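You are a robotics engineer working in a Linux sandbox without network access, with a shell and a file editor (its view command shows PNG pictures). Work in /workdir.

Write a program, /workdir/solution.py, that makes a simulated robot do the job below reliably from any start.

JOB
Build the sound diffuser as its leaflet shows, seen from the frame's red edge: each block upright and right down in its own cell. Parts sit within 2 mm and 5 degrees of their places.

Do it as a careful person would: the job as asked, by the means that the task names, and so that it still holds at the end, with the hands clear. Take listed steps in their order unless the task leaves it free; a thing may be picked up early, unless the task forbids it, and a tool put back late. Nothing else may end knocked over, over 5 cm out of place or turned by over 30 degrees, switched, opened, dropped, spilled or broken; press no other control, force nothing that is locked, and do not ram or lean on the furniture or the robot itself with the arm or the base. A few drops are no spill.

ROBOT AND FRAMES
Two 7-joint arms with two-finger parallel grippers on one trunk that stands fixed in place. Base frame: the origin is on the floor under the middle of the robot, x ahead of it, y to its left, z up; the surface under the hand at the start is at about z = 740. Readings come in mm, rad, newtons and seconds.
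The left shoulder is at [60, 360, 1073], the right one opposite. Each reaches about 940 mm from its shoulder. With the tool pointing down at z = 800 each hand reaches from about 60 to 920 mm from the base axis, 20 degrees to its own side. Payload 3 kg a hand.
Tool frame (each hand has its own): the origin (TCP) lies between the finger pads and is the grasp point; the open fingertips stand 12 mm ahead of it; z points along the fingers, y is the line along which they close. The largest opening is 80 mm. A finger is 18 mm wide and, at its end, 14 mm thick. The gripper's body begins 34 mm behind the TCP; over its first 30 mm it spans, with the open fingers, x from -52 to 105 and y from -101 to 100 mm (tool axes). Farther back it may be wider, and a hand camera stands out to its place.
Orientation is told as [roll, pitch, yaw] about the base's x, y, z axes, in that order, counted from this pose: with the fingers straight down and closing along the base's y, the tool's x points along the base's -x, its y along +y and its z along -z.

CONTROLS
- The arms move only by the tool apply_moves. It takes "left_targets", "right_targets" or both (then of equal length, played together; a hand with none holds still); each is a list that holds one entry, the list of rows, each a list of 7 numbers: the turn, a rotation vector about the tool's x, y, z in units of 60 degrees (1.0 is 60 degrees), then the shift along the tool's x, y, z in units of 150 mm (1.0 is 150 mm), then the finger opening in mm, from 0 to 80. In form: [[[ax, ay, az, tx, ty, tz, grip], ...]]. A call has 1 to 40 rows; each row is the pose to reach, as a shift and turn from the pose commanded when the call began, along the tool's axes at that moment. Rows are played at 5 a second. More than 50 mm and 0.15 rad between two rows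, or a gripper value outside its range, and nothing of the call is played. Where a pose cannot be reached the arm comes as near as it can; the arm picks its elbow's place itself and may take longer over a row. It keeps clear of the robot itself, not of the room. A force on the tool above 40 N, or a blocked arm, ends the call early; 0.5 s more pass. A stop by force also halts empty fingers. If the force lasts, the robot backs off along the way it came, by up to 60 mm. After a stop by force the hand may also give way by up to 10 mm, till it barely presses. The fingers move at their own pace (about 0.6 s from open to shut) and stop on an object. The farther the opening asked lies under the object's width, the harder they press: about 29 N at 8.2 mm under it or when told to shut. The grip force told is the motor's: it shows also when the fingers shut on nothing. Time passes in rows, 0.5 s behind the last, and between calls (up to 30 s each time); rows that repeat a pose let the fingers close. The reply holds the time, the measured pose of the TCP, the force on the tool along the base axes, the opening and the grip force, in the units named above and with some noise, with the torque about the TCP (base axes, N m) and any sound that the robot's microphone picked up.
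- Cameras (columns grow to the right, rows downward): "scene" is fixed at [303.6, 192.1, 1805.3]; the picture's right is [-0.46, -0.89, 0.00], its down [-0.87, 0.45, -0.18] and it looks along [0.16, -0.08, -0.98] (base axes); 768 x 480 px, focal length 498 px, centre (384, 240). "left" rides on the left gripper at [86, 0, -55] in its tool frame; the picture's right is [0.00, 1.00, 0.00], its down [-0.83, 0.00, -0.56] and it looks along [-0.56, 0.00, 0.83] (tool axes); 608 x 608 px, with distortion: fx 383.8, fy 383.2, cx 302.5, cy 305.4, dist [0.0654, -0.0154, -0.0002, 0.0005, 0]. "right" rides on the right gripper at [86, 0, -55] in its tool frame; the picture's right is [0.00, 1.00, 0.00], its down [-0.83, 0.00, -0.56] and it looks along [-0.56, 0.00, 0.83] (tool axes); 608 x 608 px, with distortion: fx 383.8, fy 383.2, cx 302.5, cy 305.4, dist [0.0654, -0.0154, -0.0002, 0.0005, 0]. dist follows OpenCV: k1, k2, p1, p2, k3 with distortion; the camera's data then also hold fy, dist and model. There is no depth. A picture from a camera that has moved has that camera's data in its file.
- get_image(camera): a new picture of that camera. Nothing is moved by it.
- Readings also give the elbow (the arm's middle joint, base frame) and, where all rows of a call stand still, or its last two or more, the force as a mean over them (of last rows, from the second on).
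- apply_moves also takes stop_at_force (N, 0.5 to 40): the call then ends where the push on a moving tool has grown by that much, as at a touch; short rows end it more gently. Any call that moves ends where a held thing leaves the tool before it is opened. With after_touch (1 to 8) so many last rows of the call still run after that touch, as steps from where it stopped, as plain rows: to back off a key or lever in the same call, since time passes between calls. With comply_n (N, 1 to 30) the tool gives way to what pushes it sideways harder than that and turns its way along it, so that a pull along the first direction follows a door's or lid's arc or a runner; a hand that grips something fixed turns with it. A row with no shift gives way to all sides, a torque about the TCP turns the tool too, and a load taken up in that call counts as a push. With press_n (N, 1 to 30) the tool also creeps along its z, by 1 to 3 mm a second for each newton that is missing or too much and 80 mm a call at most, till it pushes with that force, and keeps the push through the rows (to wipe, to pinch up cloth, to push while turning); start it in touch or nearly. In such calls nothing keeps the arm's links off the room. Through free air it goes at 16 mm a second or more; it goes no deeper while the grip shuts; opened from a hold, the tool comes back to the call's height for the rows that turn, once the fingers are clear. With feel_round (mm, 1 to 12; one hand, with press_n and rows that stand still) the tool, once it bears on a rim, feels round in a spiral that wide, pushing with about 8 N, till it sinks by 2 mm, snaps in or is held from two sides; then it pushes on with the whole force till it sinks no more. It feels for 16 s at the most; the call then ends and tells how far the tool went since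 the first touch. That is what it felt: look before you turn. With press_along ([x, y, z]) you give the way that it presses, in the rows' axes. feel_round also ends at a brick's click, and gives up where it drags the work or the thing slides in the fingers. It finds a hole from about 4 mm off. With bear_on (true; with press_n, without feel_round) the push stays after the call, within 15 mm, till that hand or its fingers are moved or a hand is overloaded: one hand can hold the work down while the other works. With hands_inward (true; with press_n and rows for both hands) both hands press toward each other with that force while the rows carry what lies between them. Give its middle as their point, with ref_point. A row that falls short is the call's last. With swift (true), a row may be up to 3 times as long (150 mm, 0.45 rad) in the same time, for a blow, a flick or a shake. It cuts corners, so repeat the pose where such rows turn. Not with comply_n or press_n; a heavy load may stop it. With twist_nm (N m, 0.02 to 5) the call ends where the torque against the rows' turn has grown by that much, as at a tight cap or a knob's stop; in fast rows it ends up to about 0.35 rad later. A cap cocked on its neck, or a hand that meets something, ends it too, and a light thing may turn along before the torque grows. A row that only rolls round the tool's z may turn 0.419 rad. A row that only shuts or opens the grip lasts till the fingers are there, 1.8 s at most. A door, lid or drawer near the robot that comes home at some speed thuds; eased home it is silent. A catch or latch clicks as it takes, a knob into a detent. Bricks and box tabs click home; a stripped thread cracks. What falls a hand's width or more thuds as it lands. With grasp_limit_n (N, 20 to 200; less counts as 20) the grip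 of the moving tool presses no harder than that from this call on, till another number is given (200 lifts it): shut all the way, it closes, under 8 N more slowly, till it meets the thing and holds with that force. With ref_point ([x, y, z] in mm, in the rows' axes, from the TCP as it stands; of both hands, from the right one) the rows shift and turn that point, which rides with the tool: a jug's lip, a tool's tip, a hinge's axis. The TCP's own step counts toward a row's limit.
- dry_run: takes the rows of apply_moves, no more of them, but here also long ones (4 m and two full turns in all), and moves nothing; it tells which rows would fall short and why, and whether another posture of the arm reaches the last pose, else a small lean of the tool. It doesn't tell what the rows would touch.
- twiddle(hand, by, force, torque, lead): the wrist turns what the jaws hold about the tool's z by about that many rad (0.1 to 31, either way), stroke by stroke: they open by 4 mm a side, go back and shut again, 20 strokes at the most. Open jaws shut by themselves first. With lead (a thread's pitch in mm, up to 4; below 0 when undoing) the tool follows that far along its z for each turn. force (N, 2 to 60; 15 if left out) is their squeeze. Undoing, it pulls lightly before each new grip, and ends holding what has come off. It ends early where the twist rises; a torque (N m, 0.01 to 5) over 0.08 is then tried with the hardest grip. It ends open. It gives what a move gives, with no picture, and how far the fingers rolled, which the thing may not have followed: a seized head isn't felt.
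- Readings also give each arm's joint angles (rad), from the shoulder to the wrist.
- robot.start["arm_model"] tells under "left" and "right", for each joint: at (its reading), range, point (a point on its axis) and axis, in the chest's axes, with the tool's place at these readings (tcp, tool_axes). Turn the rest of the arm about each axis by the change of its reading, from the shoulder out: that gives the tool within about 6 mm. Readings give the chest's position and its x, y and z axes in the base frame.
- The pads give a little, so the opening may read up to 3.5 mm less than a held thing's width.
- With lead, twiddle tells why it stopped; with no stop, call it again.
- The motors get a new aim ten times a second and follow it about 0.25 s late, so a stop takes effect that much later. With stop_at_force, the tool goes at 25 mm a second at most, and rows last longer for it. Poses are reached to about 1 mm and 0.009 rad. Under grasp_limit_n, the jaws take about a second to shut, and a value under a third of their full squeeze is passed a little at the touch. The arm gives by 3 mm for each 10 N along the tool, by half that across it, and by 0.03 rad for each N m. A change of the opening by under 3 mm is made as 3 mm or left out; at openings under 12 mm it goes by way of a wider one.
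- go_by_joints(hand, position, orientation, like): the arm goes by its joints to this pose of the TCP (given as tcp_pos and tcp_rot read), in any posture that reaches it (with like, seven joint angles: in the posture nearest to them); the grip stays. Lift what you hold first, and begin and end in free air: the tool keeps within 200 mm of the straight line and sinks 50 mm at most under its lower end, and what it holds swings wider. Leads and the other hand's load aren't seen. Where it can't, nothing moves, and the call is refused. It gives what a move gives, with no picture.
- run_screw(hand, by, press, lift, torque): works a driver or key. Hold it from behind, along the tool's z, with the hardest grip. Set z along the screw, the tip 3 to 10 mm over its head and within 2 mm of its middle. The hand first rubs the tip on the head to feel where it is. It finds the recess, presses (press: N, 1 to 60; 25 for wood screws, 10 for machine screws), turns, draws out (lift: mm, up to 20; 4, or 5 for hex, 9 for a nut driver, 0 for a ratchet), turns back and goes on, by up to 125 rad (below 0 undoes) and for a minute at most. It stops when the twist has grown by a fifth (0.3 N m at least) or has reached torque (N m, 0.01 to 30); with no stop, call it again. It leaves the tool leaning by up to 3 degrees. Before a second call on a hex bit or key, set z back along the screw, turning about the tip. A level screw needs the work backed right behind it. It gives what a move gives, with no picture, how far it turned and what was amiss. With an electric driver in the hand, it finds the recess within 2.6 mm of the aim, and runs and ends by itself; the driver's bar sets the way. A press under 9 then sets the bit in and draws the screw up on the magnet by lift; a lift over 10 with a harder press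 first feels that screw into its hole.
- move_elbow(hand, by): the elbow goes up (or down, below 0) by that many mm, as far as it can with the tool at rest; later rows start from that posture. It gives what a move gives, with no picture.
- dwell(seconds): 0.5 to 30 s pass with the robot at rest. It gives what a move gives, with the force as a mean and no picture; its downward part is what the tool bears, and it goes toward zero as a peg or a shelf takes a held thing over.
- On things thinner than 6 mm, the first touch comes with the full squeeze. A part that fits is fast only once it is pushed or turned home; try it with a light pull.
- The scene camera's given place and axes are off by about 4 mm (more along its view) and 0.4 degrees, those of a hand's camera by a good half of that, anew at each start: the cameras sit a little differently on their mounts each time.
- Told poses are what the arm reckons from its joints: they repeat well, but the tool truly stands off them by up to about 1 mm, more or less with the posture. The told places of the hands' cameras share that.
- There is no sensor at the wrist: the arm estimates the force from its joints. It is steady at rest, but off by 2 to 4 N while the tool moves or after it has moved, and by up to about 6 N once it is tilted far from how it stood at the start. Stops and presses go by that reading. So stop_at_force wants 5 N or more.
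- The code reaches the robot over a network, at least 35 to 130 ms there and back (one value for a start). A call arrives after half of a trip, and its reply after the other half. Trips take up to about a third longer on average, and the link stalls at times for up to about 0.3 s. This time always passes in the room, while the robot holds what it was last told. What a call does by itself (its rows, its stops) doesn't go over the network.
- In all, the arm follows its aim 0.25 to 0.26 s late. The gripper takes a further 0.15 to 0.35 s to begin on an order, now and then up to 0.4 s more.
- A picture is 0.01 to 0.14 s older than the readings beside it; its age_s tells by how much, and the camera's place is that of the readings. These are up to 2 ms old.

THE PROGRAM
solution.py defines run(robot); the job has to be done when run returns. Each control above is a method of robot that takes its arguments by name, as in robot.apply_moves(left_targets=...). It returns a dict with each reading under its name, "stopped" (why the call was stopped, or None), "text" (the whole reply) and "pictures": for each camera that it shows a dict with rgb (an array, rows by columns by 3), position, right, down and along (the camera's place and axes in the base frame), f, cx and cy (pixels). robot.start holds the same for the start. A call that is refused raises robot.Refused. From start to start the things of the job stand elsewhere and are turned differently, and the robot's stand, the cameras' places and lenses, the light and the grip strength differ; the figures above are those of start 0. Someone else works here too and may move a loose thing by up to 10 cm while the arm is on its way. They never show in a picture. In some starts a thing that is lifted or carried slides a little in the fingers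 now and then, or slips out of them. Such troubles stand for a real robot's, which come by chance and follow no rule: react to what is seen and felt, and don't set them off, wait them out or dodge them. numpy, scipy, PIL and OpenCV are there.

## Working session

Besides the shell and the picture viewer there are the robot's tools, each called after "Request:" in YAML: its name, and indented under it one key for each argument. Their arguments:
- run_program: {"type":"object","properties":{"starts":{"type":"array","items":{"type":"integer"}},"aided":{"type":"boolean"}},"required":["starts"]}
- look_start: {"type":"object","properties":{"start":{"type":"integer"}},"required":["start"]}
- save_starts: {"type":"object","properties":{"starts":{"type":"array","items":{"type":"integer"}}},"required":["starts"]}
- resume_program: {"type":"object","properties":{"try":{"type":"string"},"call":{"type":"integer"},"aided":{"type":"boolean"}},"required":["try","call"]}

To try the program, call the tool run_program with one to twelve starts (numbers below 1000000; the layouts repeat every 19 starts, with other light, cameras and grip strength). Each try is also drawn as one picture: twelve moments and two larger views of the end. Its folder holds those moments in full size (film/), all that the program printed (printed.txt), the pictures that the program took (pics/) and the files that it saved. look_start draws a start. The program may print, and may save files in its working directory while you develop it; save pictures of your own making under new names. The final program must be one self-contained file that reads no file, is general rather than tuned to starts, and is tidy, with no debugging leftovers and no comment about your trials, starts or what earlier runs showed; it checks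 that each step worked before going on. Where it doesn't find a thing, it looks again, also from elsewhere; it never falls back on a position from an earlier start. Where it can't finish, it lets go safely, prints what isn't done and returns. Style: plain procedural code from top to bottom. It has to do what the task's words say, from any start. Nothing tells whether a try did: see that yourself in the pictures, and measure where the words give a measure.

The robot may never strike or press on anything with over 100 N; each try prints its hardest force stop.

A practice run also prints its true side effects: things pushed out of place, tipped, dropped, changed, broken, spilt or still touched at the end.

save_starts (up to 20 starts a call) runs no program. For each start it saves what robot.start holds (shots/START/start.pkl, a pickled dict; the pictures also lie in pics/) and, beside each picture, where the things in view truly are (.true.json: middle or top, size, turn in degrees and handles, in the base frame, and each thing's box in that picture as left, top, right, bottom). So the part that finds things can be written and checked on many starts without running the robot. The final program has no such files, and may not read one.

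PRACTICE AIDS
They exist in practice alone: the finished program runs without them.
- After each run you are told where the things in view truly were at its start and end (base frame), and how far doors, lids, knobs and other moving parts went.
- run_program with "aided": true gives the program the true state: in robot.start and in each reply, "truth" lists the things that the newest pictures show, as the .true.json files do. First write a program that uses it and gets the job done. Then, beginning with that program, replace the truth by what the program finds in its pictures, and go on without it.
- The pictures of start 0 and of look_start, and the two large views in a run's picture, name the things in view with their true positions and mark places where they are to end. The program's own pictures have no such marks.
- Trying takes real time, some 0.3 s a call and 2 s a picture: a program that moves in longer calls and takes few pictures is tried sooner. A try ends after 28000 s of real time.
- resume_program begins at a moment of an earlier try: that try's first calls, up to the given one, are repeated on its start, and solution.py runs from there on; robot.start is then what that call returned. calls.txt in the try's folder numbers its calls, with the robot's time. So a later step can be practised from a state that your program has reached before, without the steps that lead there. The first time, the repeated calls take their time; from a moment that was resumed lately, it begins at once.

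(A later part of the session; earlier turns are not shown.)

```bash
cd /workdir; wc -l src/*.py; cat src/a_base.py src/b_frame.py
```

```text
  379 src/a_base.py
   89 src/b_frame.py
  185 src/c_blocks.py
   55 src/d_leaflet.py
  252 src/e_scene.py
  189 src/f_plan.py
  164 src/g_act.py
   44 src/h_run.py
 1357 total
"""Builds the sound diffuser: reads the leaflet's plan and sets each block into its cell.

Lengths are in mm. A pose is a 4 x 4 matrix in the base frame. A block's own z is its long axis.
The frame's own x points away from its red edge, and its origin is the middle of its top.
"""
import itertools

import cv2
import numpy as np
from scipy.ndimage import uniform_filter
from scipy.spatial.transform import Rotation

# The parts. The colours stand in the order of the leaflet's steps.
HEIGHT = {"white": 36.0, "orange": 64.0, "blue": 92.0, "brown": 120.0}
SIDE, BEVEL = 38.0, 2.0
ROWS, COLUMNS = 3, 6
PITCH, DIVIDER, RIM, CELL_DEPTH = 42.25, 3.0, 10.0, 13.0
FRAME_HALF = np.array([ROWS, COLUMNS]) * PITCH / 2 - DIVIDER / 2 + RIM
CELLS = list(itertools.product(range(ROWS), range(COLUMNS)))
TABLE_Z, MAT_THICKNESS, FRAME_HEIGHT = 740.0, 10.0, 22.0

# The robot.
HANDS = {"right": -1, "left": 1}
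TOOL_DOWN = np.diag([-1.0, 1.0, -1.0])
WRIST_BACK, WRIST_OFFSET, FULL_STRETCH = 207.0, 88.0, 700.0
OPEN, AJAR, SHUT = 80.0, 48.0, 0.0
TOUCH, CARRY_GAP = 8.0, 22.0
PLUMB = 23.0
SURE = 0.7
UP = np.array([0.0, 0.0, 1.0])
SEARCH_OFFSETS = [(0, 0), (0, 0), (-1.1, 0), (1.1, 0), (0, 1.1), (0, -1.1), (-1.4, 1.4), (-1.4, -1.4), (1.4, 1.4), (1.4, -1.4),
                  (-2.3, 0), (2.3, 0)]


# ---------------------------------------------------------------- geometry

def pose(position=(0, 0, 0), rotation=np.eye(3)):
    matrix = np.eye(4)
    matrix[:3, :3], matrix[:3, 3] = rotation, position
    return matrix


def turn(axes, degrees):
    return Rotation.from_euler(axes, degrees, degrees=True).as_matrix()


def nudge(step):
    """The pose for a shift step[:3] and a rotation vector step[3:]."""
    return pose(step[:3], cv2.Rodrigues(np.array(step[3:], float))[0])


def shifted(matrix, offset):
    return pose(matrix[:3, 3] + offset, matrix[:3, :3])


def apply(matrix, points):
    return np.asarray(points) @ matrix[:3, :3].T + matrix[:3, 3]


def unit(vectors):
    return vectors / (np.linalg.norm(vectors, axis=-1, keepdims=True) + 1e-12)


def angle_between(first, second):
    return np.degrees(Rotation.from_matrix(first[:3, :3].T @ second[:3, :3]).magnitude())


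def heading(vectors):
    return np.degrees(np.arctan2(vectors[..., 1], vectors[..., 0]))


def distance(first, second):
    return np.linalg.norm(first[..., :3, 3] - second[..., :3, 3], axis=-1)


def lowest(box):
    return box[0][2, 3] - np.abs(box[0][2, :3]) @ box[1]


def highest(box):
    return box[0][2, 3] + np.abs(box[0][2, :3]) @ box[1]


def box_between(matrix, low, high):
    """A box, as its pose and half size, from two corners in the axes of matrix."""
    return matrix @ pose(np.add(low, high) / 2), np.abs(np.subtract(high, low)) / 2


def gaps_to(boxes, others):
    """For each of the others, its least gap to the boxes, taken along separating axes; below 0 they overlap."""
    if not others:
        return np.zeros(0)
    (poses, halves), (other_poses, other_halves) = (map(np.array, zip(*group)) for group in (boxes, others))
    relative = np.linalg.inv(poses)[:, None] @ other_poses
    theirs = relative[..., :3, :3].swapaxes(-1, -2)
    own = np.broadcast_to(np.eye(3), theirs.shape)
    crossed = np.cross(own[..., None, :], theirs[..., None, :, :]).reshape(len(boxes), -1, 9, 3)
    axes = unit(np.concatenate([own, theirs, crossed + 1e-6], -2))
    gaps = (np.abs(axes @ relative[..., :3, 3:]) - np.abs(axes) @ halves[:, None, :, None]
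            - np.abs(axes @ relative[..., :3, :3]) @ other_halves[:, :, None])
    return gaps.max(-2).min(0)[:, 0]


def clearance(boxes, others):
    return gaps_to(boxes, others).min(initial=np.inf)


def cell_middle(cell):
    return np.array([(cell[0] - (ROWS - 1) / 2) * PITCH, (cell[1] - (COLUMNS - 1) / 2) * PITCH, 0.0])


def solve(residuals, x, robust_count, scale):
    """One Gauss-Newton step from x; the first robust_count residuals count less where they lie far out."""
    error = residuals(x)
    jacobian = np.stack([(residuals(x + 1e-4 * e) - error) / 1e-4 for e in np.eye(len(x))], 1)
    weight, step = np.ones(len(error)), np.zeros(len(x))
    for widening in (4, 2, 1, 1, 1):
        left = (error + jacobian @ step)[:robust_count]
        weight[:robust_count] = 1 / (1 + (left / (widening * scale)) ** 2)
        step = -np.linalg.solve(jacobian.T @ (jacobian * weight[:, None]), jacobian.T @ (weight * error))
    return x + step


# ---------------------------------------------------------------- moving

def tool_pose(job, hand):
    """The tool's pose as read, corrected so that both arms have the frame at the same place."""
    reading = job["reading"]
    rotation = Rotation.from_euler("xyz", reading[hand + "_tcp_rot"]).as_matrix() @ TOOL_DOWN
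    return job["correction"][hand] @ pose(reading[hand + "_tcp_pos"], rotation)


def stretch(job, hand, tools):
    """How far the wrist has to be from the shoulder for these poses of the tool."""
    axis = tools[..., :3, 2]
    reach = tools[..., :3, 3] - WRIST_BACK * axis - job["shoulder"][hand]
    return np.hypot(np.linalg.norm(np.cross(reach, axis), axis=-1) - WRIST_OFFSET, (reach * axis).sum(-1))


def yaw_of(tools):
    return (heading(tools[..., :3, 1]) + 90) % 360 - 180


def finger_boxes(tool, opening):
    """Each finger as three boxes that grow thicker from its tip to its root."""
    return [box_between(tool, (-x, side * (opening / 2 + inner), back), (x, side * (opening / 2 + outer), front))
            for side in (-1, 1)
            for x, inner, outer, back, front in ((9, 0, 14, -8, 12), (10, 0, 19, -14, -8), (10.5, 3, 27, -46, -14))]


def body_boxes(tool):
    """The gripper's body, the camera and the wrist."""
    parts = (((-52, -101, -110), (52, 101, -34)), ((52, -30, -110), (110, 30, -34)), ((-60, -60, -260), (60, 60, -110)))
    return [box_between(tool, low, high) for low, high in parts]


def way_up(tool):
    """The steepest direction in which the fingers slide along the faces of what is between them."""
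    return unit(UP - tool[2, 1] * tool[:3, 1])


def hand_and_load(tool, opening, load):
    """All boxes that move with the tool; those of the load are given in the tool's axes."""
    return finger_boxes(tool, opening) + body_boxes(tool) + [(tool @ box, half) for box, half in load]


def raised(tool, load, level):
    """The tool's pose, lifted till nothing of the hand and its load is under the level."""
    bottom, direction = min(map(lowest, hand_and_load(tool, OPEN, load))), UP if load else way_up(tool)
    return shifted(tool, direction * max(level - bottom, 0) / max(direction[2], 0.5))


def free_level(job):
    """A level above all blocks, wherever they may stand."""
    return max([TABLE_Z + MAT_THICKNESS + max(HEIGHT.values())] + list(map(highest, other_boxes(job, job["held"])))) + CARRY_GAP


def route(job, start, goal, load):
    """Waypoints that rise from start and end above goal. The empty hand goes high, a load only as high as it must."""
    top = free_level(job)
    for level in [*np.arange(TABLE_Z + MAT_THICKNESS + CARRY_GAP + 5, top, 10.0), top] if load else [top]:
        first, last = raised(start, load, level), raised(goal, load, level)
        middle = pose((first[:3, 3] + last[:3, 3]) / 2, turn("z", (yaw_of(last) - yaw_of(first)) / 2) @ first[:3, :3])
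        way = [first, raised(middle, load, level), last]
        if level == top or all(clearance(hand_and_load(tool, AJAR, load), other_boxes(job, job["held"]) + job["ground"]) > CARRY_GAP
                               for tool in [first] + steps_through(first, way[1:], 25.0)):
            return way


def row_for(relative, grip):
    return [*map(float, Rotation.from_matrix(relative[:3, :3]).as_rotvec() / (np.pi / 3)),
            *map(float, relative[:3, 3] / 150), float(grip)]


def steps_through(start, goals, step):
    """Poses that lead from start through the goals along straight lines, in steps that a row can take."""
    steps = []
    for last, goal in zip([start] + goals, goals):
        shift = goal[:3, 3] - last[:3, 3]
        swing = Rotation.from_matrix(goal[:3, :3] @ last[:3, :3].T).as_rotvec()
        count = int(np.ceil(max(np.linalg.norm(shift) / step, np.linalg.norm(swing) / 0.13) - 1e-3))
        steps += [pose(last[:3, 3] + k / count * shift, Rotation.from_rotvec(k / count * swing).as_matrix() @ last[:3, :3])
                  for k in range(1, count + 1)]
    return steps + goals[-1:]


def move(job, hand, goals, step=40.0, **options):
    """Moves the tool through the goals. Tells whether it arrived without a stop."""
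    steps = steps_through(job["aim"][hand], goals, step)
    for first in range(0, len(steps), 40):
        part = steps[first:first + 40]
        rows = [row_for(np.linalg.inv(job["aim"][hand]) @ goal, job["grip"][hand]) for goal in part]
        job["reading"] = job["robot"].apply_moves(**{hand + "_targets": [rows]}, **options)
        tool = tool_pose(job, hand)
        if job["reading"]["stopped"] or distance(tool, part[-1]) > 5 or angle_between(tool, part[-1]) > 2:
            log(job, "move ended", hand, (job["reading"]["stopped"] or "")[:75], tool[:3, 3] - part[-1][:3, 3], angle_between(tool, part[-1]))  #DBG
            job["aim"][hand] = tool
            return False
        job["aim"][hand] = part[-1]
    return True


def set_grip(job, hand, opening):
    job["grip"][hand] = opening
    job["reading"] = job["robot"].apply_moves(**{hand + "_targets": [[row_for(np.eye(4), opening)]]})


def park(job, hand):
    rest = pose([330, HANDS[hand] * 580, 1090], TOOL_DOWN)
    if distance(job["aim"][hand], rest) > 30:
        move(job, hand, route(job, job["aim"][hand], rest, []))


def make_room_for(job, hand):
    for other in HANDS:
        if other != hand:
            park(job, other)


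def travel(job, hand, goal, load):
    """Takes the hand and its load over the blocks to above the goal. Tells whether it arrived."""
    make_room_for(job, hand)
    return move(job, hand, route(job, job["aim"][hand], goal, load), 20.0 if load else 40.0)


# ---------------------------------------------------------------- pictures

def camera_pose(picture):
    return pose(picture["position"], np.c_[picture["right"], picture["down"], picture["along"]])


def make_view(picture, tool, mount, opening, cast):
    rgb = cv2.GaussianBlur(picture["rgb"].astype(np.float32), (0, 0), 0.7)
    return {"tool": tool, "camera": tool @ mount, "opening": opening,
            "rgb": rgb, "log": np.log(rgb + 12) - np.float32(cast), "level": cv2.GaussianBlur(rgb, (0, 0), 4) + 12,
            "focal": np.array([picture["f"], picture.get("fy", picture["f"])]), "centre": np.array([picture["cx"], picture["cy"]]),
            "distortion": np.array(picture.get("dist", np.zeros(5)), float)}


def take_view(job, hand):
    picture = job["robot"].get_image(camera=hand)["pictures"][hand]
    keep_picture(job, hand, picture)  #DBG
    return make_view(picture, tool_pose(job, hand), job["mount"][hand], job["reading"][hand + "_grip_width"], job["cast"][hand])


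def outlook(job, hand, target, away, pitch, yaw):
    """The tool's pose for a view of the target from that far away. At the pitch PLUMB the view is from straight above."""
    rotation = turn("yz", [pitch, yaw]) @ TOOL_DOWN
    return pose(target - rotation @ (job["mount"][hand][:3, 3] + away * turn("y", -PLUMB) @ UP), rotation)


def look_at(job, hand, *aspect):
    """Takes a view from an outlook, with the hand drawn in to the arm's reach."""
    tool = outlook(job, hand, *aspect)
    while stretch(job, hand, tool) > FULL_STRETCH - 20:
        tool = shifted(tool, 10 * unit(job["shoulder"][hand] - tool[:3, 3]))
    job["hand"], job["grip"][hand] = hand, OPEN
    travel(job, hand, tool, [])
    return take_view(job, hand)


def project(view, points, camera=None):
    camera = view["camera"] if camera is None else camera
    local = (points - camera[:3, 3]) @ camera[:3, :3]
    depth = np.maximum(local[..., 2], 1.0)
    x, y = np.clip(local[..., 0] / depth, -1.5, 1.5), np.clip(local[..., 1] / depth, -1.5, 1.5)
    k1, k2, p1, p2, k3 = view["distortion"]
    r2 = x * x + y * y
    gain = 1 + r2 * (k1 + r2 * (k2 + r2 * k3))
    return view["centre"] + view["focal"] * np.stack([x * gain + 2 * p1 * x * y + p2 * (r2 + 2 * x * x),
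                                                      y * gain + 2 * p2 * x * y + p1 * (r2 + 2 * y * y)], -1)


def sample(image, pixels):
    """The image's values at an array of (column, row) places; zero outside."""
    flat = np.asarray(pixels, np.float32).reshape(-1, 2)
    padded = np.pad(flat, ((0, 1024 - len(flat) % 1024), (0, 0))).reshape(-1, 1024, 2)
    values = cv2.remap(image, padded, None, cv2.INTER_LINEAR)
    return values.reshape(-1, *image.shape[2:])[:len(flat)].reshape(pixels.shape[:-1] + image.shape[2:])


def plane_grid(low, high, z, step):
    x, y = np.meshgrid(np.arange(low[0], high[0], step), np.arange(low[1], high[1], step), indexing="ij")
    return np.stack([x, y, np.full_like(x, z)], -1)


def rays_through(view, pixels):
    """The points at depth 1, in the camera's axes, that these pixels show."""
    flat = cv2.undistortPoints(((pixels - view["centre"]) / view["focal"]).reshape(-1, 1, 2), np.eye(3), view["distortion"])[:, 0]
    return np.c_[flat, np.ones(len(flat))].reshape(*pixels.shape[:-1], 3)


def entries(view, points, boxes, margin):
    """For the boxes and then the fingers, at what share of the way to each point the line of sight enters them."""
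    shares = []
    for box, half in [*boxes, *((box, half + 2.5) for box, half in finger_boxes(view["tool"], view["opening"]))]:
        inverse = np.linalg.inv(box)
        eye = apply(inverse, view["camera"][:3, 3])
        ray = np.moveaxis(apply(inverse, points) - eye + 1e-9, -1, 0)
        ends = [((-size - start) / along, (size - start) / along) for size, start, along in zip(half + margin, eye, ray)]
        enter, leave = np.max([np.minimum(*pair) for pair in ends], 0), np.min([np.maximum(*pair) for pair in ends], 0)
        shares.append(np.where((enter < leave) & (leave > 0), enter, 1e6))
    return np.array(shares)


def hidden(view, points, boxes):
    """Which points lie outside the picture, or behind the fingers or one of the boxes."""
    pixels = project(view, points)
    is_outside = ((pixels < 4) | (pixels > np.array(view["rgb"].shape[1::-1]) - 5)).any(-1)
    return is_outside | (entries(view, points, boxes, 1.5) < 1).any(0)


def find_edges(view, points, along, reach, outward=None):
    """Looks across each model edge for the picture's edge: its pixel, its normal and its strength.

    With outward given, only edges that grow darker that way count.
    """
    pixels = project(view, points)
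    tangent = unit(project(view, points + along) - pixels)
    normal = tangent[:, ::-1] * [-1, 1]
    if outward is not None:
        normal *= np.sign(((project(view, points + outward) - pixels) * normal).sum(1))[:, None]
    offsets = np.arange(-reach - 1, reach + 1.1, 0.5)
    line = pixels[:, None] + offsets[None, :, None] * normal[:, None]
    profile = sum(sample(view["rgb"], line + k * tangent[:, None]) for k in (-3, -1.5, 0, 1.5, 3)) / 5
    slope = (profile[:, :-4] - profile[:, 4:]) / (sample(view["level"], line[:, 2:-2]) + 1)
    contrast = np.sqrt((slope ** 2).mean(-1)) if outward is None else slope[..., 0]
    before, middle, after = contrast[:, :-2], contrast[:, 1:-1], contrast[:, 2:]
    peaks = np.where((middle >= before) & (middle > after), middle, 0)
    nearness = 1 / (1 + (offsets[3:-3] / reach) ** 2)
    best = np.arange(len(points)), (np.minimum(peaks, 0.1 + 0.3 * peaks) * nearness).argmax(1)
    vertex = 0.25 * (before[best] - after[best]) / np.minimum(before[best] - 2 * middle[best] + after[best], -1e-6)
    return pixels + (offsets[3:-3][best[1]] + np.clip(vertex, -0.5, 0.5))[:, None] * normal, normal, peaks[best]


def fit_edges(views, start, match, spread, reaches):
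    """Fits a thing's pose to the edges that match(view, pose, reach) finds, looking less far each time.

    spread tells how far it may shift and turn along its own axes; several views may be a pixel or two off
    against each other. Gives the pose and the share of edges that fit.
    """
    spread = np.r_[spread, [0.5 if len(views) > 1 else 0.001] * (2 * len(views))]
    x = np.zeros(len(spread))

    def offset_views(x):
        return [{**view, "centre": view["centre"] + offset} for view, offset in zip(views, x[6:].reshape(-1, 2))]

    def residuals(x):
        placed = start @ nudge(x[:6])
        return np.concatenate([((project(view, apply(placed, own)) - pixels) * normals).sum(1)
                               for view, (own, pixels, normals, _) in zip(offset_views(x), matches)] + [x / spread])

    for reach in reaches:
        matches = [match(view, start @ nudge(x[:6]), reach) for view in offset_views(x)]
        count = sum(len(found[0]) for found in matches)
        x = solve(residuals, x, count, max(0.4, reach / 5))
    tolerance = 0.45 + 110 / min([distance(view["camera"], start) for view in views] + [400])
    share = (np.abs(residuals(x)[:count]) < tolerance).sum() / max(sum(found[3] for found in matches), 20)
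    return start @ nudge(x[:6]), share


# ---------------------------------------------------------------- the frame

def spot_frame(view):
    """The frame's rough pose from one picture, by matching its lattice seen from above; or None."""
    step = 1.5
    under = view["camera"][:2, 3]
    grid = plane_grid(under - [300, 480], under + [480, 480], TABLE_Z + MAT_THICKNESS + FRAME_HEIGHT, step)
    top = sample(view["log"][..., 0].copy(), project(view, grid))
    ridges = np.clip(top - cv2.GaussianBlur(top, (0, 0), 2.0), -0.15, 0.15)
    patch = plane_grid((-165, -165), (165.1, 165.1), 0.0, step)
    best = (0, None, None)
    for yaw in range(-90, 90, 2):
        local = np.abs(patch @ turn("z", yaw))[..., :2]
        from_divider = np.abs((local - [0.5 * PITCH * (ROWS % 2), 0.5 * PITCH * (COLUMNS % 2)] + PITCH / 2) % PITCH - PITCH / 2)
        wood = ((from_divider < DIVIDER / 2 + 0.3) | (local > FRAME_HALF - RIM)).any(-1) & (local < FRAME_HALF).all(-1)
        wood = cv2.GaussianBlur(wood.astype(np.float32), (0, 0), 0.7)
        template = wood - cv2.GaussianBlur(wood, (0, 0), 2.0)
        match = cv2.filter2D(ridges, -1, template / np.abs(template).sum(), borderType=cv2.BORDER_CONSTANT)
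        if match.max() > best[0]:
            best = (match.max(), grid[np.unravel_index(match.argmax(), match.shape)], yaw)
    strength, middle, yaw = best
    if strength < 0.03:
        return None
    frames = [pose(middle, turn("z", yaw + flip)) for flip in (0, 180)]
    strip = np.array([[RIM / 2 - FRAME_HALF[0], y, 0] for y in range(-40, 41, 4)])
    colours = [sample(view["log"], project(view, apply(frame, strip))) for frame in frames]
    redness = [np.median(colour[:, 0] - colour[:, 1]) for colour in colours]
    return frames[int(np.argmax(redness))] if max(redness) > 0.5 and max(redness) > min(redness) + 0.15 else None


def frame_edges():
    """Points on the edges of the frame's top, with the edges' directions and their darker sides."""
    edges = []
    for outward in np.array([[1.0, 0, 0], [-1, 0, 0], [0, 1, 0], [0, -1, 0]]):
        along = np.cross(UP, outward)
        half = np.r_[FRAME_HALF, 0]
        edges += [(outward * half + share * along * half, along, outward) for share in np.linspace(-0.95, 0.95, 24)]
        edges += [(cell_middle(cell) + (outward + share * along) * (PITCH - DIVIDER) / 2, along, -outward)
                  for cell in CELLS for share in (-0.55, 0, 0.55)]
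    return [np.array(column) for column in zip(*edges)]


def match_frame(view, frame, boxes, reach):
    """The frame's edges that the view shows: own points, pixels, normals; and how many were looked for."""
    own, along, outward = frame_edges()
    points, rotation = apply(frame, own), frame[:3, :3]
    pixels, normals, strength = find_edges(view, points, along @ rotation.T, reach, outward @ rotation.T)
    in_sight = ~hidden(view, points, boxes)
    keep = in_sight & (strength > 0.08)
    return own[keep], pixels[keep], normals[keep], in_sight.sum()


def fit_frame(view, frame, boxes):
    """The frame's pose as this view has it, and the share of edges that fit."""
    return fit_edges([view], frame, lambda view, placed, reach: match_frame(view, placed, boxes, reach),
                     [1, 1, 0.3, 0.001, 0.001, 0.003], (5, 3, 2))


def calibrate(views, frame, mount):
    """Fits the frame's pose and the camera's mount to several views. Also gives the share of edges that fit."""
    spread = np.r_[[50, 50, 3, 0.002, 0.002, 1], [3] * 3, [0.007] * 3, ([0.3] * 3 + [0.001] * 3) * len(views)]
    x = np.zeros(len(spread))

    def camera(x, k):
        return views[k]["tool"] @ nudge(x[12 + 6 * k:18 + 6 * k]) @ mount @ nudge(x[6:12])

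    def residuals(x):
        placed = frame @ nudge(x[:6])
        return np.concatenate([((project(views[k], apply(placed, own), camera(x, k)) - pixels) * normals).sum(1)
                               for k, (own, pixels, normals, _) in enumerate(matches)] + [x / spread])

    for reach in (10, 7, 4, 2.5, 2):
        matches = [match_frame({**view, "camera": camera(x, k)}, frame @ nudge(x[:6]), [], reach) for k, view in enumerate(views)]
        count = sum(len(match[0]) for match in matches)
        x = solve(residuals, x, count, max(0.4, reach / 5))
    share = (np.abs(residuals(x)[:count]) < 1).sum() / max(sum(match[3] for match in matches), 1)
    return frame @ nudge(x[:6]), mount @ nudge(x[6:12]), share


def colour_cast(views, frame):
    """The camera's colour cast as log gains, taken from the bare wood of the frame's rim."""
    rim = np.array([[x, y * (FRAME_HALF[1] - RIM / 2), 0] for x in range(-60, 61, 4) for y in (-1, 1)]
                   + [[FRAME_HALF[0] - RIM / 2, y, 0] for y in range(-120, 121, 4)])
    points = apply(frame, rim)
    wood = np.concatenate([sample(view["log"], project(view, points))[~hidden(view, points, [])] for view in views])
    wood = wood[wood[:, 1] >= np.median(wood[:, 1])]
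    return np.median(wood - wood[:, 1:2], 0) - [0.24, 0, -0.48]
```

```bash
cd /workdir; cat src/c_blocks.py
```

```text
# ---------------------------------------------------------------- finding blocks

def half_size(colour):
    return np.array([SIDE, SIDE, HEIGHT[colour]]) / 2


def box_of(block):
    return block["pose"], half_size(block["colour"])


def lean(matrix):
    """The angle between a block's long axis and the vertical."""
    return np.degrees(np.arccos(min(abs(matrix[2, 2]), 1.0)))


def colour_shares(log_rgb):
    """How much each pixel looks like each block colour, from 0 to 1, in the order of HEIGHT."""
    def ramp(value, zero, one):
        return np.clip((value - zero) / (one - zero), 0, 1)

    red, blue = log_rgb[..., 0] - log_rgb[..., 1], log_rgb[..., 2] - log_rgb[..., 1]
    ruddy, warm, light = red + blue / 2, red - blue, log_rgb.max(-1)
    reddish = ramp(ruddy, 0.07, 0.14) * ramp(ruddy, 0.55, 0.42)
    return np.stack([ramp(ruddy, -0.18, -0.1) * ramp(ruddy, 0.16, 0.1) * ramp(warm, 0.75, 0.6) * ramp(blue, -0.03, -0.1) * ramp(light, 3.5, 3.9),
                     reddish * ramp(warm, 0.9, 1.1),
                     ramp(blue - red, -0.2, -0.07) * ramp(blue, -0.2, -0.1) * ramp(red, -0.55, -0.4),
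                     reddish * ramp(warm, 1.25, 1.1) * ramp(warm, 0.4, 0.5) * ramp(light, 5.45, 5.25)], -1).astype(np.float32)


def colour_map(view):
    if "colours" not in view:
        view["colours"] = colour_shares(cv2.GaussianBlur(view["log"], (0, 0), 1.0))
    return view["colours"]


def box_edges(box, half, eye, spacing=5.0):
    """Points on those rounded edges of a box that face the eye, in the box's own frame.

    Gives the points, their directions, and which of them lie on the outline.
    """
    eye = apply(np.linalg.inv(box), eye)
    points, along, outline = [], [], []
    for axis, first, second in itertools.product(range(3), (-1, 1), (-1, 1)):
        direction, normal_a, normal_b = np.roll(np.eye(3), -axis, 0) * [[1], [first], [second]]
        faces = int(eye @ normal_a > half @ abs(normal_a)) + int(eye @ normal_b > half @ abs(normal_b))
        if faces:
            core = (normal_a + normal_b) * (half - BEVEL)
            bulge = unit(normal_a + normal_b if faces == 2 else np.cross(direction, eye - core))
            steps = np.linspace(4 - half[axis], half[axis] - 4, int(2 * half[axis] / spacing))
            points += list(core + BEVEL * bulge * np.sign(bulge @ core) + steps[:, None] * direction)
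            along += [direction] * len(steps)
            outline += [faces == 1] * len(steps)
    return np.array(points).reshape(-1, 3), np.array(along).reshape(-1, 3), np.array(outline, bool)


def match_box(view, box, half, others, reach):
    """The box's edges that the view shows: own points, pixels, weighted normals; and how many were looked for."""
    own, along, outline = box_edges(box, half, view["camera"][:3, 3])
    in_sight = ~hidden(view, apply(box, own), others)
    own, along, outline = own[in_sight], along[in_sight], outline[in_sight]
    pixels, normals, strength = find_edges(view, apply(box, own), along @ box[:3, :3].T, reach)
    keep = strength > 0.05
    weights = np.where(outline, 1.0, 0.5) * np.minimum(strength / 0.15, 1)
    return own[keep], pixels[keep], (normals * weights[:, None])[keep], len(own)


def fit_box(views, box, half, others, spread, reaches=(6, 4, 2.5, 2)):
    """The box's pose as the views have it, and the share of edges that fit. The other boxes may hide it in part."""
    views = [view for view in views if not hidden(view, apply(box, body_points(half, 0)), others).all()]
    return fit_edges(views, box, lambda view, placed, reach: match_box(view, placed, half, others, reach), spread, reaches)


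def short_axis(view, box, half, others):
    """Which axis of a near cube is its short one, from the sides of its top face in a view from straight above."""
    own, pixels, normals, _ = match_box(view, box, half, others, 7)
    vertical = np.abs(box[2, :3]).argmax()
    on_top = own[:, vertical] * np.sign(box[2, vertical]) > half[vertical] - 3
    sides = 2 * half
    for axis, sign in itertools.product(set(range(3)) - {vertical}, (-1, 1)):
        edge = on_top & (sign * own[:, axis] > half[axis] - 3)
        if edge.any():
            model, wider = (project(view, apply(box, own[edge] + step * sign * np.eye(3)[axis])) for step in (0, 1))
            sides[axis] += np.median(((pixels[edge] - model) * normals[edge]).sum(1) / ((wider - model) * normals[edge]).sum(1))
    sides[vertical] = np.delete(sides, vertical).max() - 1
    return sides.argmin()


def edge_maps(view, colour):
    """How strong the edges at this colour are, for six directions in the picture."""
    across, down = (cv2.Sobel(view["rgb"], -1, *order) / view["level"] for order in ((1, 0), (0, 1)))
    at_colour = cv2.dilate(colour_map(view)[..., list(HEIGHT).index(colour)], np.ones((5, 5), np.uint8))
    maps = []
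    for angle in np.radians(np.arange(0, 180, 30), dtype=np.float32):
        strength = (np.linalg.norm(down * np.cos(angle) - across * np.sin(angle), axis=-1)
                    - np.linalg.norm(across * np.cos(angle) + down * np.sin(angle), axis=-1))
        maps.append(cv2.GaussianBlur(np.clip(strength, 0, 0.5) * at_colour, (0, 0), 2.0) - 0.08)
    return np.array(maps)


def snap_to_edges(views, block, others):
    """A few poses near the block's, shifted and turned to where the nearest views show most edges of its colour."""
    box, half = box_of(block)
    angles = np.linspace(-0.7, 0.7, 9)
    tilts = angles if is_near_cube(block) else angles / 2
    turns = box[:3, :3] @ Rotation.from_rotvec(list(itertools.product(tilts, tilts, angles))).as_matrix()
    shifts = np.array(list(itertools.product(range(-12, 13, 3), repeat=3)))
    edges = [np.roll(np.eye(3), -axis, 0) * [[1], [first], [second]] for axis in range(3) for first in (-1, 1) for second in (-1, 1)]
    own = np.array([[(share * along + a + b) * (half - 0.5), along, a, b] for along, a, b in edges for share in (-0.7, -0.25, 0.25, 0.7)])
    offsets, along, *normals = np.einsum("rij,pkj->kpri", turns, own)
    points, scores = box[:3, 3] + offsets, np.zeros((len(turns), len(shifts)), np.float32)
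    views = [view for view in views if not hidden(view, box[None, :3, 3], [])[0]]
    for view in sorted(views, key=lambda view: distance(view["camera"], box))[:6]:
        maps, pixels = edge_maps(view, block["colour"]), project(view, points)
        is_seen = (((view["camera"][:3, 3] - points) * normals).sum(-1) > 0).any(0) & ~hidden(view, points, others)
        directions = np.round(heading(project(view, points + along) - pixels) / 30) % 6
        places = (directions * maps[0].size + np.round(pixels) @ [1, maps.shape[2]]).astype(int)
        steps = (np.round(project(view, box[:3, 3] + shifts) - project(view, box[:3, 3])) @ [1, maps.shape[2]]).astype(int)
        for place, seen in zip(places, is_seen):
            scores[seen] += maps.take(place[seen, None] + steps, mode="clip")
    poses = []
    for _ in range(3):
        k, n = np.unravel_index(scores.argmax(), scores.shape)
        poses.append(pose(box[:3, 3] + shifts[n], turns[k]))
        scores[np.ix_(np.abs(turns - turns[k]).max((1, 2)) < 0.25, np.abs(shifts - shifts[n]).max(1) < 7)] = -np.inf
    return poses


def body_points(half, inset):
    """Points along a box's edges and on its faces, drawn in by inset."""
    steps = [np.linspace(-1, 1, count) for count in (3, 3, max(3, int(half[2] / 9)))]
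    grid = np.array(list(itertools.product(*steps)))
    return grid[np.abs(grid).max(1) > 0.99] * (half - inset)


def colour_share(views, block, others):
    """The share of the block's visible body that shows its colour, or None if too little of it is in sight."""
    points = apply(block["pose"], body_points(half_size(block["colour"]), 4))
    channel = list(HEIGHT).index(block["colour"])
    seen = np.concatenate([sample(colour_map(view), project(view, points))[~hidden(view, points, others), channel] for view in views])
    return seen.mean() if len(seen) >= 10 else None


def colour_hull(views, low, high, known):
    """For each colour and each 4 mm cube of the space, how well the views agree that a block other than the known fills it."""
    grid = np.stack([plane_grid(low, high, z, 4.0) for z in np.arange(low[2], high[2], 4.0)], 2).astype(np.float32)
    total, count = np.zeros(grid.shape[:3] + (4,), np.float32), np.zeros(grid.shape[:3] + (4,), np.float32)
    own_colours = np.float32([[block["colour"] == colour for colour in HEIGHT] for block in known] + [[0] * 4] * 6)
    for view in views:
        camera, shares = view["camera"].astype(np.float32), colour_map(view)[::2, ::2]
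        rays = rays_through(view, 2.0 * np.indices(shares.shape[:2])[::-1].transpose(1, 2, 0))
        depths = entries(view, apply(camera, rays), list(map(box_of, known)), 3.0)
        explained = shares * own_colours[depths.argmin(0)] * (depths.min(0) < 1e6)[..., None]
        against = 1 - np.minimum((shares - explained).sum(-1, keepdims=True), 1) - explained
        pixels = project(view, grid, camera) / 2
        in_front = (grid - camera[:3, 3]) @ camera[:3, 2] < sample(cv2.erode(np.float32(depths.min(0)), None), pixels)
        total += sample(shares - explained - 1.5 * against, pixels) * in_front[..., None]
        count += sample((0.3 + 0.7 * np.maximum(shares, against)) * (1 - explained), pixels) * in_front[..., None]
    return total / np.maximum(count, 2.0)


def hull_guesses(hull, low, colour, rotations, heights, count):
    """The poses in which a block of this colour fills the hull best, best first."""
    field = np.pad(hull[..., list(HEIGHT).index(colour)], 20, constant_values=-0.3)
    cubes = np.argwhere(field > 0.3)
    if heights is None:
        lump = uniform_filter(field, 7) - 0.7 * uniform_filter(np.maximum(field, 0), 17)
        cubes = cubes[np.argsort(-lump[tuple(cubes.T)])[:4000]]
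    else:
        cubes = cubes[np.isin(cubes[:, 2], np.round((np.array(heights) - low[2]) / 4) + 20)]
    if not len(cubes):
        return []
    strides = np.array(field.strides) // field.itemsize
    inner, outer = body_points(half_size(colour), 3), body_points(half_size(colour), -7)
    starts, flat, filled = cubes @ strides, field.ravel(), np.maximum(field, 0).ravel()
    scores = np.array([flat[starts[:, None] + np.round(inner @ rotation.T / 4).astype(int) @ strides].mean(1)
                       - 0.5 * filled[starts[:, None] + np.round(outer @ rotation.T / 4).astype(int) @ strides].mean(1)
                       for rotation in rotations])
    guesses = []
    while len(guesses) < count and scores.max() > 0.1:
        k, n = np.unravel_index(scores.argmax(), scores.shape)
        guesses.append(pose(low + (cubes[n] - 20) * 4.0, rotations[k]))
        scores[:, np.linalg.norm(cubes - cubes[n], axis=1) < 5] = 0
    return guesses
```

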